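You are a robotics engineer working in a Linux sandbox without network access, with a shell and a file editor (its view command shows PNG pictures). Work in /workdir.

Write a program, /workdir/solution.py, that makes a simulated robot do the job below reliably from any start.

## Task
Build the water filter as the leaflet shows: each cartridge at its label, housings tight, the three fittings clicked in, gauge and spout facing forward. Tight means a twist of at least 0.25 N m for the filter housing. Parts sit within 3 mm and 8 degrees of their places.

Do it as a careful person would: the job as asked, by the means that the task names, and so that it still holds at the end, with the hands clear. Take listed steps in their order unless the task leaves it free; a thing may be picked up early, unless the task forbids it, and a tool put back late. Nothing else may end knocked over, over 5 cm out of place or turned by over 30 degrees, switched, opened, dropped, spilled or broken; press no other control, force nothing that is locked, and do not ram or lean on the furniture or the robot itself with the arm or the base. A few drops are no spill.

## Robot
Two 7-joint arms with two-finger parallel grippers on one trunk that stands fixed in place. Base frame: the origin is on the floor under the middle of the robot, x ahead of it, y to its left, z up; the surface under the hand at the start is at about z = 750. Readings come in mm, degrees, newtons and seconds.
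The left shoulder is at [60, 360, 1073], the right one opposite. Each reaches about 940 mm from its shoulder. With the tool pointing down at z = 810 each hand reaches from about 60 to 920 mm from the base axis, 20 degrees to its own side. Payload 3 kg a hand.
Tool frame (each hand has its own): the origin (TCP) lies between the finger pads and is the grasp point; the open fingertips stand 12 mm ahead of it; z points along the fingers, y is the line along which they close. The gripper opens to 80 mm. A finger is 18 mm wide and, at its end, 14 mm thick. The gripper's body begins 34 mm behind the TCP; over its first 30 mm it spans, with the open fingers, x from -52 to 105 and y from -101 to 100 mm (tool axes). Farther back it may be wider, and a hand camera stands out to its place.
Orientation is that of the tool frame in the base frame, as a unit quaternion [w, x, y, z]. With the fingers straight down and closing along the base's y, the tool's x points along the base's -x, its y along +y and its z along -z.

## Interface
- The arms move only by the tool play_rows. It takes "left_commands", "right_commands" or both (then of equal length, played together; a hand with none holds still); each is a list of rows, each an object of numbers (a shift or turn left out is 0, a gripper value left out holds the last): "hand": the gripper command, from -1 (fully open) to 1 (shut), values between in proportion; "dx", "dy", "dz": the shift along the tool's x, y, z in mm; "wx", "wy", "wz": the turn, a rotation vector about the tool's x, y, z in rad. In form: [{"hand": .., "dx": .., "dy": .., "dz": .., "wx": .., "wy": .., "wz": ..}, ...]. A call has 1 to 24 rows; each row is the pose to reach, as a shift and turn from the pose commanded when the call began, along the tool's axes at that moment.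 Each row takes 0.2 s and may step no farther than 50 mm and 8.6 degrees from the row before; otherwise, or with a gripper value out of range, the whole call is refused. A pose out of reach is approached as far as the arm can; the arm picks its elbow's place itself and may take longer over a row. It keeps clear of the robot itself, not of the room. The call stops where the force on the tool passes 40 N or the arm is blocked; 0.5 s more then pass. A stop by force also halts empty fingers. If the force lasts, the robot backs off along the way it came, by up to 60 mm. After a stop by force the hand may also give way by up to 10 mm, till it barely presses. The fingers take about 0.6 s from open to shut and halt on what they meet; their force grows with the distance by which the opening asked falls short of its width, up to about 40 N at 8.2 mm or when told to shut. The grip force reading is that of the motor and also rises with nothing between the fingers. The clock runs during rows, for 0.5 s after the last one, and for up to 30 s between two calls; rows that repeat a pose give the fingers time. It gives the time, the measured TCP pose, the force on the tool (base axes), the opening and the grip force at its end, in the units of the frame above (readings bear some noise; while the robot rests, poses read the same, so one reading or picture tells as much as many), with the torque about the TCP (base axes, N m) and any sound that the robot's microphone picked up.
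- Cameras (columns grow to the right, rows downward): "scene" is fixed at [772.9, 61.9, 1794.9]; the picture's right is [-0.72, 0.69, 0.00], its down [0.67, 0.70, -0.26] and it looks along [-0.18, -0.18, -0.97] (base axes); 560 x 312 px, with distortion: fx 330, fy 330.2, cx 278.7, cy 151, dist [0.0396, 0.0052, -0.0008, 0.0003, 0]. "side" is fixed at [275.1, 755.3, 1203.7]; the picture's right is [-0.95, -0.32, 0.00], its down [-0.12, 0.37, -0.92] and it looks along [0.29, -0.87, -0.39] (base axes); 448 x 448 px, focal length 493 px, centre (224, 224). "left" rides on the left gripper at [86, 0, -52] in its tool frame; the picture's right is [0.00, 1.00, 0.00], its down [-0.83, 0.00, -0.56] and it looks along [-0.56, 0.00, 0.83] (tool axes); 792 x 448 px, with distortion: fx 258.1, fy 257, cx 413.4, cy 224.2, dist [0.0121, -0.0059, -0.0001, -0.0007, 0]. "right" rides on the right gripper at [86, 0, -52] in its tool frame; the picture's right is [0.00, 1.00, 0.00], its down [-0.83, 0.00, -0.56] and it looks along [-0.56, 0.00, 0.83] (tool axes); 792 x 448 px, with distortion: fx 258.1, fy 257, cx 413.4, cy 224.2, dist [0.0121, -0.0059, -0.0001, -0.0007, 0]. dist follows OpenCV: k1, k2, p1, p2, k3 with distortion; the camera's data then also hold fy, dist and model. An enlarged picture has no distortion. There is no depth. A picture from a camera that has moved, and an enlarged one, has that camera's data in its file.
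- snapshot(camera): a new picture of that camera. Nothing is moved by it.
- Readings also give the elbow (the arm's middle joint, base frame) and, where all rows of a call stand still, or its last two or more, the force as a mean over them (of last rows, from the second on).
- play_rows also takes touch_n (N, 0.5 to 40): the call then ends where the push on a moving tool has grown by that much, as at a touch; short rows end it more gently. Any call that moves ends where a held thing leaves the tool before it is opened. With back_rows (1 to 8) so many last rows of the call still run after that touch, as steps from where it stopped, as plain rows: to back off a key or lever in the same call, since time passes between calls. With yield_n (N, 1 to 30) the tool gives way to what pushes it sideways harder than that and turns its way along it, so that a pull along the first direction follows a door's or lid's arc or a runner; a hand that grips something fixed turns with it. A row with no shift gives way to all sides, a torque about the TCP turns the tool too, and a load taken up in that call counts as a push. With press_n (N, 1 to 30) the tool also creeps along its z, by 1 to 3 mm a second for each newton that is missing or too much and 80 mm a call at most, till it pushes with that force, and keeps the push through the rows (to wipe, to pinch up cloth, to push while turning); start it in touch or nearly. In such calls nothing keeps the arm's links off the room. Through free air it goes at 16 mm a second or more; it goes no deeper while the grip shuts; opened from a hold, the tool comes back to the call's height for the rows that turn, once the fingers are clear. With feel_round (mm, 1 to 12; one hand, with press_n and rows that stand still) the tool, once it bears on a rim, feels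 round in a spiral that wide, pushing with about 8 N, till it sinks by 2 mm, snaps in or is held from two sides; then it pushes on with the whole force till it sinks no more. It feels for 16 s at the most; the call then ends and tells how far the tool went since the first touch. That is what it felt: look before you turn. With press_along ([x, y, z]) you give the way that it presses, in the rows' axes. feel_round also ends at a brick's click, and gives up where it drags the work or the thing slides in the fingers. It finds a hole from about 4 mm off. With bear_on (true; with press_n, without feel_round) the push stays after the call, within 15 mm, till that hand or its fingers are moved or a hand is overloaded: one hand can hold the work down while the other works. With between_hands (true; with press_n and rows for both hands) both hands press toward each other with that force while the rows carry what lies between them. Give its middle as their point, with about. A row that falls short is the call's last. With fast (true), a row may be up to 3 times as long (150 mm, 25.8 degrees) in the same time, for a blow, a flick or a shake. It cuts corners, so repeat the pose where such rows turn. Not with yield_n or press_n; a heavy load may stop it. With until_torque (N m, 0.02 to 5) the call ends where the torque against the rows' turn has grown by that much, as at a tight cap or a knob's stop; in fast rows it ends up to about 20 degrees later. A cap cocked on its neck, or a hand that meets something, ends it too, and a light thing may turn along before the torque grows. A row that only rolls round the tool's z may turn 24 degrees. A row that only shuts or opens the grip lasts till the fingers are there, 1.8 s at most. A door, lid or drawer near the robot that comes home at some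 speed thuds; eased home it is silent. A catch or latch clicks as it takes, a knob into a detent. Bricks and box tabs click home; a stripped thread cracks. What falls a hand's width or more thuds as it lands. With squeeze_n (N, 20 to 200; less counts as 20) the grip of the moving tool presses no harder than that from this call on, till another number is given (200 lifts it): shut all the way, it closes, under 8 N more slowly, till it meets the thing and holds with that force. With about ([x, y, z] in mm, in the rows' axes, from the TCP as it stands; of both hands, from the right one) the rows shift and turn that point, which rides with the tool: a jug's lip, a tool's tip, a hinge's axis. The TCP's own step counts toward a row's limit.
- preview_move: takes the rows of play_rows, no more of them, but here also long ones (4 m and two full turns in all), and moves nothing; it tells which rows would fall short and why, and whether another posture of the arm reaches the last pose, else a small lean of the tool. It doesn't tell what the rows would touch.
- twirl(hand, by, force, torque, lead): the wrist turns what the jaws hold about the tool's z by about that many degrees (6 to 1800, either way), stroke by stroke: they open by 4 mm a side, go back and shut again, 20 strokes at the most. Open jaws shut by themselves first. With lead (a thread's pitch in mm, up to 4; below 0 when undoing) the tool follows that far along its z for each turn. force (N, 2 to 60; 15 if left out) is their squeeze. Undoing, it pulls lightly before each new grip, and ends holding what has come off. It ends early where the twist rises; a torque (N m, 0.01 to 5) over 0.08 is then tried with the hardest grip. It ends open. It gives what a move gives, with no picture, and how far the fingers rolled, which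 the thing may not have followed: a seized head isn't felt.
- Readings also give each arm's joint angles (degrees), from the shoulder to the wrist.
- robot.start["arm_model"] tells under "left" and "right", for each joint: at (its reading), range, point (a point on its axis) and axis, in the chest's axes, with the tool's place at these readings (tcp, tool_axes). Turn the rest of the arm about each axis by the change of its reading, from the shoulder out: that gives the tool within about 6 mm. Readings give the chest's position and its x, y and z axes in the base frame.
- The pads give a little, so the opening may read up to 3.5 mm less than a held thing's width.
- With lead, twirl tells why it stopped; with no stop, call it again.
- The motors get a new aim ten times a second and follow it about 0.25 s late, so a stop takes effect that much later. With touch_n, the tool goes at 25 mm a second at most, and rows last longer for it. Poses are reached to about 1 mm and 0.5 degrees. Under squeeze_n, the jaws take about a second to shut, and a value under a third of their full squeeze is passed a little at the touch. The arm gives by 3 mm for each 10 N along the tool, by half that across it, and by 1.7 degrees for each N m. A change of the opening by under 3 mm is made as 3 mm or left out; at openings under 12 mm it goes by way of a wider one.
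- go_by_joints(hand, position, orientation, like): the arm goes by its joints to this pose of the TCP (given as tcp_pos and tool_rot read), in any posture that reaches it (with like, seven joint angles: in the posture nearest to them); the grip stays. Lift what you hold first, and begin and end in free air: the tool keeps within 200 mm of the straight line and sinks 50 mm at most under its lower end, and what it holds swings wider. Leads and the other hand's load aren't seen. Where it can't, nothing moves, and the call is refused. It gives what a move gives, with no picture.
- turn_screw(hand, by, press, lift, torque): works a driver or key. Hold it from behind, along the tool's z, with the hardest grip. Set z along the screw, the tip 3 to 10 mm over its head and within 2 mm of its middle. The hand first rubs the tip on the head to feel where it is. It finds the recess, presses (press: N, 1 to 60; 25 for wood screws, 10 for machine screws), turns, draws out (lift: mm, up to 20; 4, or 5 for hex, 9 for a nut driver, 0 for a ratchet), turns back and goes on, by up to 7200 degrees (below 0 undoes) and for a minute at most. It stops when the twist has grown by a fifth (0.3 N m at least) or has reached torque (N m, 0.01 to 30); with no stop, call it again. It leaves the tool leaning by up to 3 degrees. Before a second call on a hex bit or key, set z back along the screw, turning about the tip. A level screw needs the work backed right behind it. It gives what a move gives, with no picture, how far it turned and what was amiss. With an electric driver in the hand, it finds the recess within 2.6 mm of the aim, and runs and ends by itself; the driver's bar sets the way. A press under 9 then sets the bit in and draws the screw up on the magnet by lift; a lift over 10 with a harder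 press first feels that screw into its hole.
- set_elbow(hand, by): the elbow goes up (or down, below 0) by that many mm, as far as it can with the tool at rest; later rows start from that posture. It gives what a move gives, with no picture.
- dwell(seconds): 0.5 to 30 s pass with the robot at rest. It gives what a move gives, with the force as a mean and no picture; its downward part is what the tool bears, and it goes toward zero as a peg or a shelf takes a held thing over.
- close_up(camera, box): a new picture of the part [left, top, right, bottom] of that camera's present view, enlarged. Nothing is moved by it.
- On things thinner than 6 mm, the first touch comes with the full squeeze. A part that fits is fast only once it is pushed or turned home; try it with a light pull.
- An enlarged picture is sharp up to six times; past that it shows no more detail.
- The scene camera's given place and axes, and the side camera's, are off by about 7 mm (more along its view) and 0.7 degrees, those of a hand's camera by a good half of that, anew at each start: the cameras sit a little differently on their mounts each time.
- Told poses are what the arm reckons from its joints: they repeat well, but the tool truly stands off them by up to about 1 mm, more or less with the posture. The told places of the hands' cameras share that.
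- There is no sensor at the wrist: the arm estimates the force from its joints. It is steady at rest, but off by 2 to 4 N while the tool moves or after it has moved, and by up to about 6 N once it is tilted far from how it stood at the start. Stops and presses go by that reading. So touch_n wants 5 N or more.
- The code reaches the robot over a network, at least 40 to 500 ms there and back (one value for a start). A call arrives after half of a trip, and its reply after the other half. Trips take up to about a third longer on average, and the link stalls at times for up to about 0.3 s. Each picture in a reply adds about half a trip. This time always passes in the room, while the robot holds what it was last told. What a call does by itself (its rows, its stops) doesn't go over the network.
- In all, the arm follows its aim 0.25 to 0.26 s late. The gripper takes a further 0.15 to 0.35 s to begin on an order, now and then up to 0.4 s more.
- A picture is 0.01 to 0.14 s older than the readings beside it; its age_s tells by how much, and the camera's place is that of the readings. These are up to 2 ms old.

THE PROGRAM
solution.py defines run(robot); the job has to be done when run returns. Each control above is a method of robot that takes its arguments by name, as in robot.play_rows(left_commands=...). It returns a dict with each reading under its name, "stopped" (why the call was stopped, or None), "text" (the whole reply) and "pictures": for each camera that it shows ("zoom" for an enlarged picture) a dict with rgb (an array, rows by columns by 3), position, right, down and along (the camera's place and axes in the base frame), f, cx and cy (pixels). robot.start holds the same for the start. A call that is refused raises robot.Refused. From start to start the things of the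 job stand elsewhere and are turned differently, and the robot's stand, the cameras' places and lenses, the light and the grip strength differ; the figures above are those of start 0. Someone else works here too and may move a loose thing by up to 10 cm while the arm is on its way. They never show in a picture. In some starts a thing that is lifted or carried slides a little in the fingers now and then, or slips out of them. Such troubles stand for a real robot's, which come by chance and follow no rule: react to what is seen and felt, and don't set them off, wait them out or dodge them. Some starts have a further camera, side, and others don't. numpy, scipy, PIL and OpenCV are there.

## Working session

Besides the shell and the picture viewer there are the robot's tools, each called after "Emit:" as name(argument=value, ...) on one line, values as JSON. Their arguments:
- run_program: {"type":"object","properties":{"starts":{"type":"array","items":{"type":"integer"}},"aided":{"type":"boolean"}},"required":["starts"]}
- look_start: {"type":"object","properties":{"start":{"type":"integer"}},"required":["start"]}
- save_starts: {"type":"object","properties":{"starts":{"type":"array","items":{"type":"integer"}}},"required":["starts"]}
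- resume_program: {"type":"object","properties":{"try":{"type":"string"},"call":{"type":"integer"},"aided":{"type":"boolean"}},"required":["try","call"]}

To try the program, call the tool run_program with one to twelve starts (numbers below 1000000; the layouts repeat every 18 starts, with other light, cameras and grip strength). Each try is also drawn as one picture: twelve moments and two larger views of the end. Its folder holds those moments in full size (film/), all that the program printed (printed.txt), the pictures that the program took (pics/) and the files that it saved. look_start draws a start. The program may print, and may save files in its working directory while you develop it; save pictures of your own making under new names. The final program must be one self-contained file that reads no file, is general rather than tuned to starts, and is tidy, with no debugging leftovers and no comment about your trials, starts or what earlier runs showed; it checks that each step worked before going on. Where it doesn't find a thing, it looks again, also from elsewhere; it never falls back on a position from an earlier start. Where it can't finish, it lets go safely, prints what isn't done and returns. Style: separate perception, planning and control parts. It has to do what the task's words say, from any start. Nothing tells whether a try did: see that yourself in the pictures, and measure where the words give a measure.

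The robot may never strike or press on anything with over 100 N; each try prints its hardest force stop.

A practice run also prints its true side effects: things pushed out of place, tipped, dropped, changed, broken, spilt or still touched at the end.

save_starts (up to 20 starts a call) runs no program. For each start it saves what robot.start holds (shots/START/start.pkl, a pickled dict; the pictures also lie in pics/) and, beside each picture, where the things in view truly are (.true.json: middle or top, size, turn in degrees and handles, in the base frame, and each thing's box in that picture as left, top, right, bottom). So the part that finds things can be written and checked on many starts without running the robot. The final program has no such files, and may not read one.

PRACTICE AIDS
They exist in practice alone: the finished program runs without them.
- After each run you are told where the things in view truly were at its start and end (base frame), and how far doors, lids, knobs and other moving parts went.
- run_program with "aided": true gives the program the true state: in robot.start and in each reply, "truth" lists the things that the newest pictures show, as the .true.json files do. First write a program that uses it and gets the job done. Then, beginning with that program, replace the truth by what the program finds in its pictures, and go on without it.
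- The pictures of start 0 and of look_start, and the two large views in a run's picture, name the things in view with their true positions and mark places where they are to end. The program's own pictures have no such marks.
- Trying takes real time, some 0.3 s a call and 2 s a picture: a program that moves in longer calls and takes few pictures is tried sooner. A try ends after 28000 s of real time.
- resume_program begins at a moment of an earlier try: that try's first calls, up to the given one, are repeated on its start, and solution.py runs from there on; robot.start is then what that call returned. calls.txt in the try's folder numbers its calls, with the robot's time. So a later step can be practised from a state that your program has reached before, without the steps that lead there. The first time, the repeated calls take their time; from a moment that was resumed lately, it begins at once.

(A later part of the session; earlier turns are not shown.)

```bash
cd /workdir && ls -la . src dev && wc -l src/*.py && cat src/10_geometry.py
```

```text
.:
total 92
drwxr-xr-x  9 agent agent  4096 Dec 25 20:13 .
drwxr-xr-x 22 root  root   4096 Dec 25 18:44 ..
drwxr-xr-x  2 agent agent  4096 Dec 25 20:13 data
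drwxr-xr-x  2 agent agent  4096 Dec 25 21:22 dev
drwxr-xr-x  2 agent agent  4096 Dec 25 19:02 pics
drwxr-xr-x 24 agent agent  4096 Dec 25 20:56 runs
drwxr-xr-x 20 agent agent  4096 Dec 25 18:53 shots
-rw-r--r--  1 agent agent 50277 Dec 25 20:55 solution.py
drwxr-xr-x  2 agent agent  4096 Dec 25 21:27 src
drwxr-xr-x  3 agent agent  4096 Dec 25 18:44 start0

dev:
total 107088
drwxr-xr-x 2 agent agent      4096 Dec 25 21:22 .
drwxr-xr-x 9 agent agent      4096 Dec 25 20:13 ..
-rw-r--r-- 1 agent agent      5381 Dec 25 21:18 cal.pkl
-rw-r--r-- 1 agent agent 109501505 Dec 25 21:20 close.pkl
-rw-r--r-- 1 agent agent      1194 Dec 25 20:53 dry.py
-rw-r--r-- 1 agent agent      3947 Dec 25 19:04 eng.py
-rw-r--r-- 1 agent agent       293 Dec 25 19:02 he2.pkl
-rw-r--r-- 1 agent agent      1745 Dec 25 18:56 lib0.py
-rw-r--r-- 1 agent agent      2731 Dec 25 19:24 lib1.py
-rw-r--r-- 1 agent agent      1216 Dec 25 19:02 meas.py
-rw-r--r-- 1 agent agent       773 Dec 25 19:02 mont.py
-rw-r--r-- 1 agent agent       817 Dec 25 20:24 p1.py
-rw-r--r-- 1 agent agent      1416 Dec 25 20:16 p2.py
-rw-r--r-- 1 agent agent      1262 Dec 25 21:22 p3.py
-rw-r--r-- 1 agent agent       641 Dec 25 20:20 p4.py
-rw-r--r-- 1 agent agent      1384 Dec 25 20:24 p5.py
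-rw-r--r-- 1 agent agent      2830 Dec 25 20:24 p6.py
-rw-r--r-- 1 agent agent      1251 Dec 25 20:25 p7.py
-rw-r--r-- 1 agent agent      1959 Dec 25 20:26 p8.py
-rw-r--r-- 1 agent agent      2017 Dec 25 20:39 plan1.py
-rw-r--r-- 1 agent agent      1353 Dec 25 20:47 plan2.py
-rw-r--r-- 1 agent agent      1357 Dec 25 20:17 pv.py
-rw-r--r-- 1 agent agent      1121 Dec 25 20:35 q1.py
-rw-r--r-- 1 agent agent       560 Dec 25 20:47 q2.py
-rw-r--r-- 1 agent agent       655 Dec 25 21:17 q3.py
-rw-r--r-- 1 agent agent      1007 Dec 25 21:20 q4.py
-rw-r--r-- 1 agent agent     19913 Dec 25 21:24 survey.pkl
-rw-r--r-- 1 agent agent      2060 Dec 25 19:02 t1.py
-rw-r--r-- 1 agent agent      1182 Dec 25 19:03 t2.py
-rw-r--r-- 1 agent agent      1380 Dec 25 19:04 t3.py
-rw-r--r-- 1 agent agent      3625 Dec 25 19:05 t4.py
-rw-r--r-- 1 agent agent       357 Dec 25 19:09 t5.py
-rw-r--r-- 1 agent agent       262 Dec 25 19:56 truths.py
-rw-r--r-- 1 agent agent      1913 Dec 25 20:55 x1.py

src:
total 104
drwxr-xr-x 2 agent agent  4096 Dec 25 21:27 .
drwxr-xr-x 9 agent agent  4096 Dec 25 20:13 ..
-rw-r--r-- 1 agent agent  5345 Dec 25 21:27 10_geometry.py
-rw-r--r-- 1 agent agent  8258 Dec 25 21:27 20_shapes.py
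-rw-r--r-- 1 agent agent  5767 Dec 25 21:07 22_kinds.py
-rw-r--r-- 1 agent agent 10114 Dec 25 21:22 30_edges.py
-rw-r--r-- 1 agent agent 11344 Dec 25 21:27 32_find.py
-rw-r--r-- 1 agent agent 14539 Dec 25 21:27 40_plan.py
-rw-r--r-- 1 agent agent  5978 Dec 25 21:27 50_control.py
-rw-r--r-- 1 agent agent 18366 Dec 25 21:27 60_job.py
  173 src/10_geometry.py
  171 src/20_shapes.py
  126 src/22_kinds.py
  194 src/30_edges.py
  219 src/32_find.py
  259 src/40_plan.py
  130 src/50_control.py
  398 src/60_job.py
 1670 total
"""Build the water filter of the leaflet with the two-armed robot.

Lengths are mm and angles degrees; a pose is a 4 x 4 matrix.  The file has six parts:
geometry, the kit (shapes and grasps), perception, planning, control and the job.
"""
import functools
import itertools
import math
from collections import namedtuple
from dataclasses import dataclass, field

import cv2
import numpy as np
from scipy.interpolate import CubicSpline
from scipy.spatial.transform import Rotation

cv2.setNumThreads(1)

# ======================================================================================
# Geometry
# ======================================================================================

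X, Y, Z = np.eye(3)
SAME = np.eye(4)
norm, inverse = np.linalg.norm, np.linalg.inv


def unit(v):
    return v / np.maximum(norm(v, axis=-1, keepdims=True), 1e-9)


def shift(x, y=None, z=None):
    pose = np.eye(4)
    pose[:3, 3] = x if y is None else (x, y, z)
    return pose


def turn(axis, degrees):
    pose = np.eye(4)
    pose[:3, :3] = cv2.Rodrigues(np.asarray(axis, float) * math.radians(degrees))[0]
    return pose


def around(point, rotation):
    return shift(point) @ rotation @ shift(-np.asarray(point, float))


def carry(pose, points):
    return np.asarray(points, float) @ pose[:3, :3].T + pose[:3, 3]


def place(pose):
    return pose[..., :3, 3]


def rotation_vector(pose):
    return Rotation.from_matrix(pose[:3, :3]).as_rotvec()


def twist(step, pivot):
    """The motion made of a shift step[:3] and a turn step[3:] (rad) about pivot."""
    return shift(step[:3]) @ around(pivot, turn(step[3:], math.degrees(1)))


def untwist(motion, pivot):
    return np.r_[carry(motion, pivot) - pivot, rotation_vector(motion)]


def dot(a, b):
    return (a * b).sum(-1)


def angle_between(a, b):
    return np.degrees(np.arccos(np.clip(dot(unit(a), unit(b)), -1, 1)))


def tilt(a, b):
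    """The shortest turn from one direction to another."""
    return turn(unit(np.cross(a, b)), angle_between(a, b))


def gap(a, b):
    """The mm and the degrees between two poses."""
    return norm(place(a) - place(b)), math.degrees(norm(rotation_vector(inverse(a) @ b)))


def heading(v):
    return np.degrees(np.arctan2(v[..., 1], v[..., 0]))


def at_height(pose, height):
    return shift(0, 0, height - pose[2, 3]) @ pose


def level(pose):
    return shift(place(pose)) @ turn(Z, heading(pose[:3, 0]))


def wrapped(degrees, middle=0):
    return (degrees - middle + 180) % 360 - 180 + middle


def circle(count):
    a = np.arange(count) * 2 * math.pi / count
    return np.c_[np.cos(a), np.sin(a), 0 * a]


def lattice(*axes):
    return np.stack(np.meshgrid(*axes, indexing="ij"), -1).reshape(-1, len(axes)).astype(float)


def spaced(low, high, step):
    return np.linspace(low, high, math.ceil((high - low) / step) + 1)


def patch(half, step):
    """Level offsets that cover a square."""
    ticks = np.arange(-round(half / step), round(half / step) + 1) * step
    return lattice(ticks, ticks, [0])


class Rod(namedtuple("Rod", "start end radius")):
    """A solid cylinder with flat ends."""

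    def at(self, pose):
        return Rod(carry(pose, self.start), carry(pose, self.end), self.radius)

    def split(self, vectors):
        axis = unit(np.subtract(self.end, self.start))
        along = vectors @ axis
        return along, vectors - along[..., None] * axis

    def distance(self, points):
        along, across = self.split(points - self.start)
        half = math.dist(self.start, self.end) / 2
        a, b = np.abs(along - half) - half, norm(across, axis=-1) - self.radius
        return np.hypot(np.maximum(a, 0), np.maximum(b, 0)) + np.minimum(np.maximum(a, b), 0)

    def skin(self, step):
        length = math.dist(self.start, self.end)
        hoop = circle(math.ceil(2 * math.pi * self.radius / step))
        wall = [self.radius * hoop + z * Z for z in spaced(0, length, step)]
        ends = [radius * hoop + z * Z for radius in spaced(0, self.radius, step)[:-1] for z in (0, length)]
        return carry(shift(self.start) @ tilt(Z + 1e-6 * X, self.end - self.start), np.vstack(wall + ends))

    def hides(self, points, eye, skin=0.7):
        pz, pr = self.split(points - self.start)
        dz, dr = self.split(eye - points)
        a, b = (dr * dr).sum(1) + 1e-9, (pr * dr).sum(1)
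        square = b * b - a * ((pr * pr).sum(1) - (self.radius - skin) ** 2)
        root = np.sqrt(np.maximum(square, 0))
        dz = np.where(np.abs(dz) < 1e-9, 1e-9, dz)
        near, far = (skin - pz) / dz, (math.dist(self.start, self.end) - skin - pz) / dz
        first = np.maximum(np.maximum((-b - root) / a, np.minimum(near, far)), 0)
        last = np.minimum(np.minimum((-b + root) / a, np.maximum(near, far)), 1)
        return last > first


class Block(namedtuple("Block", "low high pose", defaults=[SAME])):
    """A solid box between two corners, given in the frame pose."""

    def at(self, pose):
        return Block(self.low, self.high, pose @ self.pose)

    def skin(self, step):
        ticks = [spaced(low, high, step) for low, high in zip(self.low, self.high)]
        faces = [lattice(*ticks[:k], ticks[k][[0, -1]], *ticks[k + 1:]) for k in range(3)]
        return carry(self.pose, np.vstack(faces))


DOWN = turn(Y, 180)  # the tool pointing down, its camera toward the robot
```

```bash
cd /workdir && cat src/20_shapes.py src/22_kinds.py
```

```text
# ======================================================================================
# The kit: what its parts look like, how they rest and where they are held
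# ======================================================================================

# A key weighs log(red, green, blue) so that it is higher inside an edge than outside.
RED, ORANGE, BRASS = np.array([(2, -2, 0), (1.6, 0, -1.6), (1, 1, -2)])
BLUE, GREEN, PALE_BLUE, BEIGE = np.array([(-2.3, 0, 2.3), (-1.6, 3.2, -1.6), (-10, 0, 10), (8, 4, -12)])
DARK, LIGHT, ANY = np.array([(-1.5, -1.5, -1.5), (1.5, 1.5, 1.5), (0, 0, 0)])

Edges = namedtuple("Edges", "points tangents inwards keys")


class Shape:
    """The edges that a rigid thing shows, drawn in its own frame."""

    def __init__(self, clear=False, chrome=False):
        self.clear, self.chrome = clear, chrome
        self.fixed = np.zeros((0, 6, 3))  # point, tangent, inward, key, two face normals
        self.round = np.zeros((0, 4, 3))  # axis point, tangent, radius, key
        self.solids = []

    def _add(self, pose, points, tangents, inwards, key, face, other_face):
        rows = np.stack(np.broadcast_arrays(points, tangents, inwards, key, face, other_face), 1)
        rows[:, [1, 2, 4, 5]] = rows[:, [1, 2, 4, 5]] @ pose[:3, :3].T
        rows[:, 0] = carry(pose, points)
        self.fixed = np.concatenate([self.fixed, rows])
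        return self

    @staticmethod
    def _hoop(z, radius):
        out = circle(int(14 + 1.2 * radius))
        return out * radius + z * Z, np.cross(Z, out), out

    def rim(self, z, radius, key, facing, pose=SAME):
        """The end of a cylinder, where it stands out against the background."""
        points, tangents, out = self._hoop(z, radius)
        return self._add(pose, points, tangents, -out - facing * Z, key, out, facing * Z)

    def disc(self, z, radius, key, facing, pose=SAME):
        """A round patch or hole in an end face."""
        points, tangents, out = self._hoop(z, radius)
        return self._add(pose, points, tangents, -out, key, facing * Z, 0 * Z)

    def band(self, z, radius, key, toward, pose=SAME):
        """A change of colour round a cylinder's wall."""
        points, tangents, out = self._hoop(z, radius)
        return self._add(pose, points, tangents, toward * Z, key, out, 0 * Z)

    def rectangle(self, middle, half_x, half_y, key, step):
        for along, out, length, reach in ((X, Y, half_x, half_y), (Y, X, half_y, half_x)):
            ticks = np.linspace(-length, length, int(2 * length / step) + 2)[1:-1, None]
            for side in (out, -out):
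                self._add(shift(middle), ticks * along + side * reach, along, -side, key, Z, 0 * Z)
        return self

    def tube(self, path, radius, key):
        rows = np.broadcast_arrays(path, unit(np.gradient(path, axis=0)), radius, key)
        self.round = np.concatenate([self.round, np.stack(rows, 1)])
        return self

    def wall(self, low, high, radius, key, pose=SAME):
        heights = np.linspace(low, high, int((high - low) / 4) + 4)[1:-1, None]
        self.solids.append(Rod(low * Z, high * Z, radius).at(pose))
        return self.tube(carry(pose, heights * Z), radius, key)

    def add(self, other, pose):
        """Take in another shape that has this pose in the own frame."""
        fixed, tubes = other.fixed.copy(), other.round.copy()
        for rows, vectors in ((fixed, [1, 2, 4, 5]), (tubes, [1])):
            rows[:, 0], rows[:, vectors] = carry(pose, rows[:, 0]), rows[:, vectors] @ pose[:3, :3].T
        self.fixed, self.round = np.concatenate([self.fixed, fixed]), np.concatenate([self.round, tubes])
        self.solids += [solid.at(pose) for solid in other.solids]
        return self

    def edges(self, pose, eye, blockers=()):
        """The edges in sight of the eye when the thing has this pose."""
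        local_eye = carry(inverse(pose), eye)
        sight = unit(local_eye - self.fixed[:, 0])
        facing = np.einsum("nfk,nk->nf", self.fixed[:, 4:], sight) > 0.12
        rows = [self.fixed[facing[:, 0] ^ facing[:, 1], :4]]
        middle, tangent, radius, key = self.round.transpose(1, 0, 2)
        sight = local_eye - middle
        sight -= tangent * (sight * tangent).sum(1, keepdims=True)
        near = np.minimum(radius / (norm(sight, axis=1, keepdims=True) + 1e-9), 1)
        aside = np.cross(tangent, unit(sight)) * np.sqrt(1 - near ** 2)
        for out in (near * unit(sight) + aside, near * unit(sight) - aside):
            rows.append(np.stack([middle + radius * out, tangent, -out, key], 1)[near[:, 0] < 0.7])
        rows = np.concatenate(rows)
        for solid in () if self.clear else self.solids:
            rows = rows[~solid.hides(rows[:, 0], local_eye)]
        rows[:, :3] = rows[:, :3] @ pose[:3, :3].T
        rows[:, 0] += place(pose)
        for solid in blockers:
            rows = rows[~solid.hides(rows[:, 0], eye)]
        return Edges(*rows.transpose(1, 0, 2))


# The board's frame lies in the middle of its top; x points away from its front edge.
TABLE_HEIGHT, BOARD_THICKNESS = 750, 5
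BOARD = Shape().rectangle(0 * Z, 170, 350, DARK, 14)
RAILS = [np.array([-95, y, 0]) for y in (85, 0, -85)]
HOLDERS = {"gauge": np.array([-125, 255, 0]), "connector": np.array([-125, 165, 0]),
           "spout": np.array([-70, -235, 0])}
HOLDER = Shape().wall(0, 13, 10, ANY).disc(13, 10, LIGHT, 1).disc(13, 5.5, DARK, 1)

# The base's frame lies on its top under the middle spigot; the labels are on its -x side.
BASE_HEIGHT = 26
SEATS = [np.array([0, y, 0]) for y in (85, 0, -85)]
LABELS = [seat + (-53.8, 27.3, 0.3) for seat in SEATS]
PORTS = {"gauge": np.array([19.9, 140.2, 0]), "connector": np.array([-34.1, 140.2, 0]),
         "spout": np.array([-34.1, -140.2, 0])}


def base_shape(rough):
    shape = Shape()
    for label in LABELS:
        shape.rectangle(label, 7.2, 7.2, ANY, 2.2)
    for port in map(shift, PORTS.values()):
        shape.wall(0, 14, 9.8, DARK, port).rim(0.3, 9.9, DARK, -1, port)
        shape.rim(13.5, 10, DARK, 1, port).disc(13.4, 5, DARK, 1, port)
    if rough:
        return shape.rectangle((-15, 0, -4), 58.5, 160, LIGHT, 8)
    for seat in map(shift, SEATS):
        shape.wall(2, 13, 23.5, ANY, seat).wall(15, 27, 7, ANY, seat)
    return shape


def cartridge_shape(key):
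    shape = Shape().wall(4.8, 71.6, 19.95, key)
    for end, band, facing in ((0, 4.7, -1), (76.3, 71.7, 1)):
        shape.band(band, 20, key, -facing).disc(end, 19.85, key, facing)
        shape.disc(end - facing, 7.4, DARK, facing)
    shape.solids = [Rod(0.5 * Z, 75.5 * Z, 20)]
    return shape


def housing_shape():
    collar = 0.8 * PALE_BLUE + 0.4 * LIGHT
    shape = Shape(clear=True).wall(0, 12.3, 28.5, PALE_BLUE).wall(12.3, 94, 27, PALE_BLUE)
    shape.rim(0, 28.3, PALE_BLUE, -1).rim(12.3, 28.4, collar, 1).disc(12.7, 24.2, -collar, 1)
    return shape.rim(92.6, 26.8, PALE_BLUE, 1)


def connector_shape():
    shape = Shape().wall(0, 12, 5, ORANGE).wall(12, 15, 8.5, ORANGE).wall(15, 31, 8, ORANGE)
    shape.wall(31, 46, 5.1, ORANGE).rim(0.3, 4.6, ORANGE, -1).rim(12, 8.5, ORANGE, -1)
    return shape.rim(31, 8, ORANGE, 1).rim(46, 4.4, ORANGE, 1)


def gauge_shape():
    dial = shift(0, 0, 43.5) @ turn(Y, -90)
    shape = Shape().wall(0, 12, 5, BRASS).wall(12, 16, 8.5, BRASS).wall(16, 25, 5, BRASS)
    shape.rim(0.3, 4.6, BRASS, -1).rim(12, 8.5, BRASS, -1).rim(16, 8.5, BRASS, 1)
    shape.wall(-8, 8, 19, DARK, dial).rim(-7, 18.9, DARK, -1, dial).rim(7, 18.9, DARK, 1, dial)
    return shape.disc(8.5, 17.3, LIGHT, 1, dial)


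def spout_shape():
    bends = np.array([(0, 45), (0, 60), (0, 75), (-1, 88), (-3.9, 99.2), (-10.2, 107.3), (-20.1, 112.7),
                      (-32, 114), (-44.4, 112.5), (-54, 105.5), (-57.3, 94), (-57.5, 82)])
    path = np.insert(CubicSpline(range(12), bends)(np.linspace(0, 11, 34)), 1, 0, axis=1)
    shape = Shape(chrome=True).tube(path, 5, ANY).wall(17, 43.5, 7.55, ANY).disc(43.5, 7.55, ANY, 1)
    shape.solids += [Rod(a, b, 5) for a, b in itertools.pairwise(path[::3])] + [Rod(0 * Z, 17 * Z, 7)]
    return shape


BASE, ROUGH_BASE = base_shape(False), base_shape(True)
RING = Shape().tube(26.3 * circle(40), 2.2, RED)
CAP = Shape().wall(0, 11, 23, BLUE).rim(0.3, 23, BLUE, -1).rim(10.7, 23, BLUE, 1)


# What stands about: in the board's frame, and in the base's.
FURNITURE = [
    Block((-170, -350, -1), (170, 350, 0)),
    Block((0, -212, 0), (330, 212, 1), shift(183, -240, -5) @ turn(Y, -54.1)),  # the leaflet
    Block((328, 40, 380), (450, 290, 400)),  # the water dispenser
    Block((70, -580, 0), (110, -375, 14)),  # a toothbrush
    Rod(np.array([90, -623, 0]), np.array([90, -623, 260]), 75),  # a spray bottle
    *[Block(rail + (-34, -12.5, 0), rail + (34, 12.5, 7.5)) for rail in RAILS],
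    *[Rod(spot, spot + 13 * Z, 10) for spot in HOLDERS.values()]]
BASE_SOLIDS = [
    Block((-73.5, -160, -1), (43.5, 160, 0)),
    *[Rod(seat, seat + height * Z, radius) for seat in SEATS for height, radius in ((14, 23.5), (30, 7))],
    *[Rod(port, port + 13.5 * Z, 10) for port in PORTS.values()]]

# A grasp is the tool's pose in a part's frame; slant is the angle between fingers and part.
Grasp = namedtuple("Grasp", "pose width opening slant")


def grasps(points, slants, width, opening, spins=(0,), rolls=(0,)):
    """Grasps at points of a part, spun about the part's axis and rolled about the tool's."""
    return [Grasp(turn(Z, spin) @ shift(point) @ turn(Y, -slant) @ DOWN @ turn(Z, roll + side),
                  width, opening, abs(slant))
            for point, slant, spin, roll, side in itertools.product(points, slants, spins, rolls, (0, 180))]


def fingertip_depth(slant):
    """How far slanted fingers reach below the TCP."""
    return 12 * math.cos(math.radians(slant)) + 9 * math.sin(math.radians(slant))


@dataclass(eq=False)
class Kind:
    """A sort of part.  Its z runs from the end that goes in first to the other end."""
    name: str
    shape: Shape
    key: np.ndarray  # its telltale colour,
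    spot: np.ndarray  # and a point that has this colour
    middle: np.ndarray
    size: float
    rests: list  # poses in which it lies still on a surface at z = 0
    grasps: list
    count: int = 1
    round: bool = True  # whether a turn about its z makes no difference
    stem: bool = False  # whether it is a fitting, which stands only in a holder


def lying(height, roll=0, dip=0):
    return shift(0, 0, height) @ turn(Y, 90 + dip) @ turn(Z, roll)


def cartridge(name, key):
    return Kind(name, cartridge_shape(key), key, 45 * Z, 38 * Z, 76, [SAME, lying(20)],
                grasps([61 * Z], (0, 15, 30, 45, 55), 39, 58) + grasps([28 * Z, 48 * Z], (70, 90), 39, 56))


RINGS = Kind("ring", RING, RED, 0 * Z, 0 * Z, 56, [shift(0, 0, 10), shift(0, 0, 2)], [
    grasp for slant in (0, 10, 20) for y in (26.3, -26.3)
    for grasp in grasps([(0, y, fingertip_depth(slant) - 1.3)], [slant], 4.5, 16)], count=3)
SEDIMENT, CARBON, MINERAL = cartridge("sediment", BEIGE), cartridge("carbon", DARK), cartridge("mineral", GREEN)
CAPS = Kind("cap", CAP, BLUE, 8 * Z, 6 * Z, 46, [SAME], [
    grasp for slant in (0, 12, 24)
    for grasp in grasps([(fingertip_depth(slant) + 1.5) * Z], [slant], 45, 60)], count=3)
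HOUSINGS = Kind("housing", housing_shape(), PALE_BLUE, 47 * Z, 47.5 * Z, 95, [SAME, lying(28, dip=0.6)],
                grasps([79 * Z], (0, 15, 30), 54, 68) + grasps([(-2, 0, 82)], (40, 50), 54, 68)
                + grasps([(-2, 0, z) for z in (28, 47, 66)], (70, 90), 54, 66), count=3)
GAUGE = Kind("gauge", gauge_shape(), BRASS, 14 * Z, 31 * Z, 62,
             [shift(0, 0, 1), lying(8.6, 0, 0.6), lying(8.6, 180, 0.6)],
             grasps([50 * Z], (0, 15, 28), 16, 30, (90, -90)) + grasps([(-7.5, 0, 45)], (45,), 37.5, 50, (0, 180))
             + grasps([(-5, 0, 43.5)], (90,), 37.5, 50, (0, 180), range(-45, 46, 15)), round=False, stem=True)
CONNECTOR = Kind("connector", connector_shape(), ORANGE, 23 * Z, 23 * Z, 46, [shift(0, 0, 1), lying(9, dip=2)],
                 grasps([31 * Z], (0, 15, 30), 15.5, 28) + grasps([(-7.5, 0, 30)], (45,), 15.5, 28)
                 + grasps([(-5, 0, z) for z in (14, 23, 32)], (90,), 15.8, 25)
                 + grasps([(-6.8, 0, 23)], (90,), 45, 55, rolls=(90,)), stem=True)
SPOUT = Kind("spout", spout_shape(), LIGHT, np.array([-28, 0, 114]), np.array([-27, 0, 59]), 118,
             [shift(0, 0, 1), lying(7.5, 90, 1), lying(7.5, -90, 1)],
             grasps([(-4, 0, 105)], (0, 15, -15, 30, -30), 9.5, 26)
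             + grasps([(-8.5, 0, 34)], (45,), 14.5, 28, (90, -90)) + grasps([(-6, 0, 34)], (90,), 14.5, 28, (90, -90)),
             round=False, stem=True)
CARTRIDGES = [SEDIMENT, CARBON, MINERAL]
KINDS = [RINGS, CAPS, CONNECTOR, MINERAL, HOUSINGS, GAUGE, CARBON, SEDIMENT, SPOUT]


@dataclass(eq=False)
class Part:
    kind: Kind
    pose: np.ndarray
    score: float = 1.0

    @property
    def middle(self):
        return carry(self.pose, self.kind.middle)

    @property
    def upright(self):
        return self.pose[2, 2] > 0.85

    @property
    def solids(self):
        return [solid.at(self.pose) for solid in self.kind.shape.solids]


@dataclass(eq=False)
class Goal:
    """A part's place on the base: heights are those of the part's lower end."""
    kind: Kind
    spot: np.ndarray
    entry: float  # where it meets what it goes onto,
    landing: float  # where it is let go,
    home: float  # and where it ends

    def pose(self, base, height):
        return base @ shift(self.spot + height * Z)


def leaflet_steps(labels):
    """The leaflet's steps in their order; within a step the order is free."""
    return [
        [Goal(RINGS, seat, 32, 15.5, 2) for seat in SEATS],
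        [Goal(kind, seat, 30, 14, 14) for kind, seat in zip(labels[::-1], SEATS[::-1])],
        [Goal(CAPS, seat, 90, 81, 81) for seat in SEATS[::-1]],
        [Goal(HOUSINGS, seat, 93, 12, 4.5) for seat in SEATS],
        [Goal(kind, PORTS[kind.name], 14, 2, 1) for kind in (GAUGE, CONNECTOR)],
        [Goal(SPOUT, PORTS["spout"], 14, 2, 1)]]
```

```bash
cd /workdir && cat src/30_edges.py src/32_find.py
```

```text
# ======================================================================================
# Perception
# ======================================================================================

Match = namedtuple("Match", "pose score")
LIKELY = 0.3  # the least score of a thing that is really there


class View:
    """A picture without distortion, as log colours, with the pose of its camera."""

    def __init__(self, picture, tool, mount_error=SAME, blockers=()):
        rgb, self.focal = picture["rgb"], picture["f"]
        self.centre = np.array([picture["cx"], picture["cy"]]) - 0.5
        if picture.get("dist") is not None:
            ideal = np.array([[self.focal, 0, self.centre[0]], [0, self.focal, self.centre[1]], Z])
            lens = ideal.copy()
            lens[1, 1] = picture.get("fy", self.focal)
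            rgb = cv2.undistort(rgb, lens, np.asarray(picture["dist"], float), None, ideal)
        rgb = rgb.astype(np.float32) + 1
        sparse = np.log(rgb[::6, ::6]).reshape(-1, 3)
        grey = np.median(sparse - sparse.mean(1, keepdims=True), 0) + np.median(sparse)
        self.tones = {0: np.log(rgb * np.exp(-grey).astype(np.float32) + 0.12)}
        self.size = np.array(rgb.shape[1::-1])
        axes = np.array([picture["right"], picture["down"], picture["along"]]).T
        told = shift(picture["position"])
        told[:3, :3] = Rotation.from_matrix(axes).as_matrix()
        self.tool, self.mount, self.blockers = tool, inverse(tool) @ told, list(blockers)
        self.remount(mount_error)

    def remount(self, mount_error):
        self.camera = self.tool @ mount_error @ self.mount
        self.eye = place(self.camera)

    def project(self, points):
        """The pixels of points, and the picture's scale there in pixels per mm."""
        local = (points - self.eye) @ self.camera[:3, :3]
        scale = self.focal / np.maximum(local[..., 2], 10)
        return local[..., :2] * scale[..., None] + self.centre, scale

    def shows(self, pixels, border=4):
        return ((pixels > border) & (pixels < self.size - 1 - border)).all(-1)

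    def tone(self, pixels, blur):
        level = 1.5 ** round(math.log(max(blur, 0.7), 1.5))
        if level not in self.tones:
            self.tones[level] = cv2.GaussianBlur(self.tones[0], (0, 0), level)
        return cv2.remap(self.tones[level], pixels.astype(np.float32), None, cv2.INTER_LINEAR,
                         borderMode=cv2.BORDER_REPLICATE)

    def normals(self, edges):
        """Pixels, scales and inward normals of edges in this picture."""
        pixels, scale = self.project(edges.points)
        along = unit(self.project(edges.points + 0.1 * edges.tangents)[0] - pixels)
        normal = along[:, ::-1] * (1, -1)
        inward = self.project(edges.points + 0.1 * edges.inwards)[0] - pixels
        return pixels, scale, normal * np.sign((normal * inward).sum(1, keepdims=True))


def contrast(shape, inside, outside, beyond, keys):
    """How much the colours across edges look as their keys expect.

    Chrome is full of edges, so its outline is the last one before a calm ground.
    """
    stands_out = 5 * norm(inside - outside, axis=-1)
    if shape.chrome:
        stands_out /= 1 + (norm(outside - beyond, axis=-1) / 0.15) ** 2
    return np.where(keys.any(-1), dot(inside - outside, keys), stands_out)


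def support(shape, pose, views, gap, offsets=np.zeros((1, 3)), blockers=(), stride=1):
    """For each offset of the pose, how well (-1 to 1) the edges are borne out within gap mm."""
    total, count = np.zeros(len(offsets)), np.zeros(len(offsets))
    for view in views:
        edges = shape.edges(pose, view.eye, [*blockers, *view.blockers])
        edges = Edges(*(column[::stride] for column in edges))
        if not len(edges.points):
            continue
        _, scale, normal = view.normals(edges)
        pixels = view.project(edges.points + offsets[:, None])[0]
        step = np.maximum(gap * scale, 1.3)
        across, blur = normal * step[:, None], 0.45 * np.median(step)
        tones = [view.tone(pixels + k * across, blur) for k in (1, -1, -3)]
        shown = view.shows(pixels)
        total += (np.tanh(contrast(shape, *tones, edges.keys)) * shown).sum(1)
        count += shown.sum(1)
    return total / np.maximum(count, 25 / stride)


def scan(shape, poses, offsets, views, gap, blockers=(), stride=1):
    """Each pose at its best offset, the best first."""
    found = []
    for pose in poses:
        scores = support(shape, pose, views, gap, offsets, blockers, stride)
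        found.append(Match(shift(offsets[scores.argmax()]) @ pose, scores.max()))
    return sorted(found, key=lambda match: -match.score)


def edge_equations(shape, pose, view, reach, pivot, blockers=()):
    """Seek each edge within about reach mm: rows @ twist = misses, with their weights."""
    edges = shape.edges(pose, view.eye, [*blockers, *view.blockers])
    pixels, scale, normal = view.normals(edges)
    shown = view.shows(pixels)
    if not shown.any():
        return np.zeros((0, 6)), np.zeros(0), np.zeros(0)
    points, keys, pixels, scale, normal = (
        a[shown] for a in (edges.points, edges.keys, pixels, scale, normal))
    spread = max(reach * np.median(scale), 1.0)
    pitch = max(spread / 5, 1.0)
    span, ground = int(2.5 * spread / pitch) + 4, max(3, round(1.3 * np.median(scale) / pitch))
    ticks = np.arange(-span - ground, span + 1) * pitch
    line = pixels[:, None] + ticks[:, None] * normal[:, None]
    aside = (normal[:, ::-1] * (1, -1) * np.maximum(0.7 * scale, 1)[:, None])[:, None]
    profile = sum(view.tone(line + k * aside, pitch) for k in (-1, 0, 1)) / 3
    response = contrast(shape, profile[:, ground + 4:], profile[:, ground:-4], profile[:, :-ground - 4], keys[:, None])
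    before, here, after = response[:, :-2], response[:, 1:-1], response[:, 2:]
    peak = (here >= before) & (here > after) & (here > 0)
    where = ticks[ground + 3:-3] + peak * pitch * (before - after) / np.minimum(2 * (before + after) - 4 * here, -1e-6)
    merit = peak * np.tanh(np.maximum(here, 0)) ** 1.5 * np.exp(-0.5 * (where / spread) ** 2)
    best = np.arange(len(points)), merit.argmax(1)
    depthwise = ((pixels - view.centre) * normal).sum(1) / view.focal
    pull = np.c_[normal, -depthwise] @ view.camera[:3, :3].T
    weights = merit[best] / (merit[best] + 0.15) / (0.25 ** 2 + (0.5 / scale) ** 2)
    return np.c_[pull, np.cross(points - pivot, pull)], where[best] / scale, weights


def robust_solution(rows, misses, weights, firmness, drift, reach):
    """Least squares that discount outliers, with a prior of this firmness on step + drift."""
    step = np.zeros(rows.shape[1])
    for _ in range(4):
        kept = weights / (1 + ((misses - rows @ step) / (0.7 * reach)) ** 2)
        step = np.linalg.solve(rows.T @ (rows * kept[:, None]) + firmness,
                               rows.T @ (misses * kept) - firmness @ drift)
    return step


def leeway(millimetres, degrees, frame=SAME):
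    """The firmness of a pose that is known to so many mm and degrees along the frame's axes."""
    sigma = np.r_[np.broadcast_to(millimetres, 3), np.radians(np.broadcast_to(degrees, 3))]
    axes = np.kron(np.eye(2), frame[:3, :3])
    return axes @ np.diag(1 / sigma ** 2) @ axes.T


def refine(shape, pose, views, firmness, pivot, reaches, blockers=(), anchor=None):
    """Fit the shape to the pictures, starting at pose and held loosely to anchor."""
    anchor = pose if anchor is None else anchor
    pivot = carry(anchor, pivot)
    for reach in reaches:
        found = [edge_equations(shape, pose, view, reach, pivot, blockers) for view in views]
        rows, misses, weights = map(np.concatenate, zip(*found))
        drift = untwist(pose @ inverse(anchor), pivot)
        pose = twist(robust_solution(rows, misses, weights, firmness, drift, reach), pivot) @ pose
    return Match(pose, support(shape, pose, views, 0.8, blockers=blockers)[0])


def twist_map(frame, pivot):
    """The matrix that turns a twist about a frame's origin, in its axes, into one about pivot."""
    axes = frame[:3, :3]
    return np.block([[axes, np.cross(axes.T, pivot - place(frame)).T], [np.zeros((3, 3)), axes]])


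def calibrate(groups, base):
    """The error of a hand camera's mount and the base's pose, from pictures of the base.

    Within a group only the hand rolls, so its pictures share the arm's small error of place.
    """
    views = [(index, view) for index, group in enumerate(groups) for view in group]
    seen = []
    for _, view in views:
        rough = base
        for reach, step in ((18, 3), (3, 1.5)):
            rough = scan(ROUGH_BASE, [rough], lattice(*[spaced(-reach, reach, step)] * 3), [view], step, stride=2)[0].pose
        seen.append(refine(BASE, rough, [view], leeway(4, 1), 0 * Z, (2, 2, 1.4, 1, 0.7)).pose)
    pivot, state = place(base), np.zeros(12 + 6 * len(groups))
    firmness = np.diag(np.concatenate([
        np.diag(leeway((30, 30, 0.5), (0.1, 0.1, 5))), np.diag(leeway(4, 0.6)),
        *[np.diag(leeway(0.4, 0.04))] * len(groups)]))
    for reach in (0.7, 0.5, 0.35, 0.35):
        equations = []
        for number, (index, view) in enumerate(views):
            rows, misses, weights = edge_equations(BASE, seen[number], view, reach, pivot)
            chain = np.zeros((6, len(state)))
            chain[:, :6] = chain[:, 12 + 6 * index:18 + 6 * index] = np.eye(6)
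            chain[:, 6:12] = -twist_map(view.tool, pivot)
            misses = misses + rows @ untwist(seen[number] @ inverse(base), pivot)
            equations.append((rows @ chain, misses, weights, chain))
        rows, misses, weights, _ = (np.concatenate(column) for column in zip(*equations))
        for tolerance in (20, 3, 1, reach):
            state += robust_solution(rows, misses - rows @ state, weights, firmness, state, tolerance)
        seen = [twist(chain @ state, pivot) @ base for *_, chain in equations]
    score = np.median([support(BASE, pose, [view], 0.8)[0] for pose, (_, view) in zip(seen, views)])
    return twist(state[6:12], 0 * Z), Match(twist(state[:6], pivot) @ base, score)


def find_board(views):
    poses = [shift(700, 0, TABLE_HEIGHT + BOARD_THICKNESS) @ turn(Z, yaw) for yaw in range(-30, 31, 3)]
    return refit_board(views, scan(BOARD, poses, patch(270, 9), views, 7, stride=2)[0].pose)


def refit_board(views, rough):
    pose = refine(BOARD, rough, views, leeway((20, 20, 0.5), (0.1, 0.1, 3)), 0 * Z, (8, 6, 4, 3, 2, 1.5, 1)).pose
    pose = at_height(level(pose), TABLE_HEIGHT + BOARD_THICKNESS)
    return Match(pose, support(BOARD, pose, views, 5)[0])


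def find_base(views, board):
    poses = [board @ shift(40, 0, BASE_HEIGHT) @ turn(Z, yaw) for yaw in range(-45, 46, 3)]
    rough = scan(ROUGH_BASE, poses, patch(140, 5), views, 4, stride=3)[0].pose
    pose = refine(ROUGH_BASE, rough, views, leeway((10, 10, 1), (0.1, 0.1, 3)), 0 * Z, (3, 2, 1.5)).pose
    pose = at_height(level(pose), rough[2, 3])
    return Match(pose, support(ROUGH_BASE, pose, views, 2.5)[0])


def read_labels(views, base):
    """The cartridge that each seat's label asks for."""
    tones = []
    for label in LABELS:
        spots = [view.project(carry(base, label + patch(3, 3)))[0] for view in views]
        tones.append(np.median([view.tone(spot[None], 1)[0].mean(0)
                                for view, spot in zip(views, spots) if view.shows(spot).all()], 0))
    green = max(range(3), key=lambda seat: tones[seat] @ GREEN)
    black = max({0, 1, 2} - {green}, key=lambda seat: tones[seat] @ DARK)
    return [MINERAL if seat == green else CARBON if seat == black else SEDIMENT for seat in range(3)]


@dataclass
class Bench:
    """Where the board and the base lie."""
    board: np.ndarray
    base: np.ndarray

    def surface(self, point):
        """The height of the top that lies under a point."""
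        x, y, _ = carry(inverse(self.base), point)
        if abs(x + 15) < 58 and abs(y) < 160:
            return self.base[2, 3]
        x, y, _ = carry(inverse(self.board), point)
        return self.board[2, 3] - (0 if abs(x) < 170 and abs(y) < 350 else BOARD_THICKNESS)

    def solids(self, parts):
        return ([solid.at(self.board) for solid in FURNITURE] + [solid.at(self.base) for solid in BASE_SOLIDS]
                + [solid for part in parts for solid in part.solids])

    def resting(self, kind, rest, point, yaw):
        """The pose of a part in this rest, with its middle over the point."""
        over = point - carry(turn(Z, yaw) @ rest, kind.middle)
        return shift(over[0], over[1], self.surface(point)) @ turn(Z, yaw) @ rest

    def levelled(self, kind, pose):
        """The resting pose that comes nearest to a pose."""
        options = []
        for rest in kind.rests:
            axis = 2 if abs(rest[2, 2]) < 0.5 else 0
            yaw = heading(pose[:3, axis]) - heading(rest[:3, axis])
            options.append(self.resting(kind, rest, carry(pose, kind.middle), yaw))
        return min(options, key=lambda other: apart(kind, pose, other))


def apart(kind, a, b):
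    """How far two poses of a part differ, in mm."""
    marks = kind.middle + kind.size / 2 * np.array([Z, -Z] if kind.round else [Z, -Z, X])
    return norm(carry(a, marks) - carry(b, marks), axis=1).max()


def colour_peaks(kind, views, board, height, count):
    """The places at this height that have the part's colour in the pictures, the best first."""
    xs, ys = np.arange(-190, 331, 4), np.arange(-440, 401, 4)
    points = carry(board, lattice(xs, ys, [height])).reshape(len(xs), len(ys), 3)
    total, weight = np.zeros((2, len(xs), len(ys)))
    for view in views:
        pixels, scale = view.project(points)
        shown = view.shows(pixels) * scale
        colour = (view.tone(pixels, 1.5) @ kind.key).astype(np.float32)
        if kind is RINGS:
            hoop = (np.abs(norm(patch(32, 4), axis=1) - 26) < 3).reshape(17, 17)
            colour = cv2.filter2D(colour, -1, hoop / hoop.sum())
        total += shown * np.tanh(0.6 * (colour - cv2.GaussianBlur(colour, (0, 0), 14)))
        weight += shown
    merit = cv2.GaussianBlur(total / (weight + 0.2), (0, 0), 3 if kind.size > 70 else 1)
    merit[np.ix_(xs > 190, ys < -20)] = 0  # the leaflet pictures the same parts
    peaks = []
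    while len(peaks) < count and merit.max() > 0.08:
        best = points[np.unravel_index(merit.argmax(), merit.shape)]
        merit[norm(points - best, axis=-1) < 30] = 0
        peaks.append(best)
    return peaks


def guesses(kind, rest, spot, bench, views, blockers):
    """The likeliest poses of a part in one rest with its coloured spot near this one."""
    step = 10 if kind.size > 70 else 15
    yaws = [0] if kind.round and rest[2, 2] > 0.5 else range(0, 180 if kind in CARTRIDGES else 360, step)
    poses = [bench.resting(kind, rest, spot + carry(turn(Z, yaw) @ rest, kind.middle)
                           - carry(turn(Z, yaw) @ rest, kind.spot), yaw) for yaw in yaws]
    offsets, gap = (patch(20, 4), 3.5) if kind.size > 70 else (patch(9, 3), 2.2)
    nearest = sorted(views, key=lambda view: norm(view.eye - spot))[:3]
    return scan(kind.shape, poses, offsets, nearest, gap, blockers, stride=2)[:2]


def collar_first(pose, views):
    """A housing's pose, turned end for end if its far end is the bluer one."""
    hoop, lead = circle(36), 0
    for view in views:
        near = hoop[dot(hoop, unit(carry(inverse(pose), view.eye) * (1, 1, 0))) > 0.3]
        bands = view.project(carry(pose, [27.5 * near + z * Z for z in (2, 6, 10, 93, 89, 85)]))[0]
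        if view.shows(bands).mean() > 0.8:
            blueness = np.median(view.tone(bands, 1) @ PALE_BLUE, axis=1)
            side_on = norm(unit(carry(inverse(pose), view.eye) - HOUSINGS.middle)[:2])
            lead += (blueness[:3].max() - blueness[3:].max()) * side_on ** 4
    return pose if lead >= 0 else pose @ around(HOUSINGS.middle, turn(X, 180))


def settle(kind, pose, views, firmness, reaches, blockers):
    """Fit a part to the pictures, minding the poses that have nearly the same outline."""
    def fitted(start):
        return refine(kind.shape, start, views, firmness, kind.middle, reaches, blockers)

    best = fitted(pose)
    if kind is HOUSINGS and abs(pose[2, 2]) < 0.5:
        return fitted(collar_first(best.pose, views))
    return max(best, fitted(pose @ turn(Z, 180)), key=lambda match: match.score) if kind is GAUGE else best


def overlap(a, b):
    """Whether two parts would fill the same room."""
    if not (a.solids and b.solids):
        return norm(a.middle - b.middle) < 30
    cores = np.vstack([np.linspace(rod.start, rod.end, 7)[1:-1] for rod in a.solids])
    radii = np.repeat([rod.radius for rod in a.solids], 5)
    return any((rod.distance(cores) < np.minimum(0.5 * radii, 5)).any() for rod in b.solids)


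def find_parts(kind, views, bench, known, doubted=()):
    """All likely parts of a kind that are not among the known ones, the best first."""
    blockers = [solid for part in known if part.kind is not HOUSINGS for solid in part.solids]
    rough = []
    for rest in kind.rests:
        if kind.stem and rest[2, 2] > 0.5:
            for holder in HOLDERS.values():
                poses = [bench.board @ shift(holder) @ turn(Z, yaw) @ rest for yaw in range(0, 360, 10)]
                rough += scan(kind.shape, poses, patch(2, 2), views, 2.2, blockers)[:2]
        elif kind is not SPOUT or max(guess.score for guess in rough) < LIKELY:
            for spot in colour_peaks(kind, views, bench.board, carry(rest, kind.spot)[2], 3 * kind.count + 4):
                rough += guesses(kind, rest, spot, bench, views, blockers)
    starts = []
    for guess in sorted(rough, key=lambda match: -match.score):
        if len(starts) < 5 * kind.count + 3 and all(apart(kind, guess.pose, other) > 7 for other in starts):
            starts.append(guess.pose)
    found = []
    for start in starts:
        close = sorted(views, key=lambda view: norm(view.eye - place(start)))[:3]
        pose = settle(kind, start, close, leeway((8, 8, 1), (1, 1, 10)), (4, 3, 2, 1.5, 1), blockers).pose
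        doubt = 0.2 * any(other.kind is kind and apart(kind, pose, other.pose) < 10 for other in doubted)
        found.append(Part(kind, pose, support(kind.shape, pose, close, 1.5, blockers=blockers)[0] - doubt))
    parts = []
    for part in sorted(found, key=lambda part: -part.score):
        if part.score > LIKELY and not any(overlap(part, other) or overlap(other, part) for other in known + parts):
            parts.append(part)
    return parts


def look_closely(part, views, bench, blockers):
    """The pose of a loose part that lies within some mm of where it is believed to be."""
    kind, rested = part.kind, bench.levelled(part.kind, part.pose)
    yaws = [0] if kind.round and part.upright else (0, -6, 6, -12, 12)
    poses = [around(carry(rested, kind.middle), turn(Z, yaw)) @ rested for yaw in yaws]
    rough = scan(kind.shape, poses, patch(10, 2), views, 1.6, blockers)[0].pose
    best = settle(kind, rough, views, leeway((5, 5, 0.15), (0.3, 0.3, 8)), (2, 1.5, 1, 0.7, 0.5), blockers)
    for start in (best.pose, scan(kind.shape, [part.pose], patch(10, 2), views, 1.6, blockers)[0].pose):
        askew = refine(kind.shape, start, views, leeway((5, 5, 1), 6), kind.middle,
                       (3, 2, 1.5, 1, 0.7, 0.5), blockers)
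        if askew.score > best.score + 0.07:
            best = askew
    return Part(kind, *best)


def assembly(goals):
    """The base with the parts that are on it; rings may lie off centre and are left out."""
    shape = Shape().add(BASE, SAME)
    for goal in goals:
        if goal.kind not in (RINGS, SPOUT):
            shape.add(goal.kind.shape, goal.pose(SAME, goal.home))
    return shape


def locate(shape, pose, pivot, view, blockers, yaw_leeway):
    """The pose of a thing that stands level within a centimetre of where it is believed to be."""
    rough = scan(shape, [pose], patch(10.5, 1.5), [view], 1.2, blockers)[0].pose
    return refine(shape, rough, [view], leeway((3, 3, 0.15), (0.05, 0.05, yaw_leeway)), pivot,
                  (1.5, 1, 0.7, 0.5, 0.4), blockers)


def look_at_held(kind, hold, view):
    """A held part's pose in the tool frame; it may have slid or swung between the pads."""
    tool, pose = view.tool, view.tool @ hold
    swings = [tool @ turn(Y, angle) @ hold for angle in (0, -8, 8, -16, 16)]
    slides = lattice(spaced(-9, 9, 1.5), [0], spaced(-6, 15, 1.5)) @ tool[:3, :3].T
    firmness = leeway((1, 0.25, 1), (0.6, 2, 1 if kind.round else 0.6), tool)
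    kept, moved = (refine(kind.shape, start, [view], firmness, place(inverse(hold)), (1.5, 1, 0.7, 0.5, 0.4))
                   for start in (pose, scan(kind.shape, swings, slides, [view], 1.3)[0].pose))
    best = moved if moved.score > kept.score + 0.05 else kept
    return Match(inverse(tool) @ best.pose, best.score)


def look_at_seated(kind, home, view, blockers):
    """The pose of a part that should be at home, but may have stuck higher up or askew."""
    leans = [SAME] + [turn(axis, 10) for axis in circle(8)]
    rough = scan(kind.shape, [home @ lean for lean in leans], np.outer(spaced(0, 18, 1.5), Z), [view], 1.3, blockers)
    seated, stuck = (refine(kind.shape, start, [view], leeway((1.5, 1.5, 1), 3), kind.middle,
                            (2, 1.5, 1, 0.7, 0.5), blockers) for start in (home, rough[0].pose))
    return stuck if stuck.score > seated.score + 0.05 else seated
```

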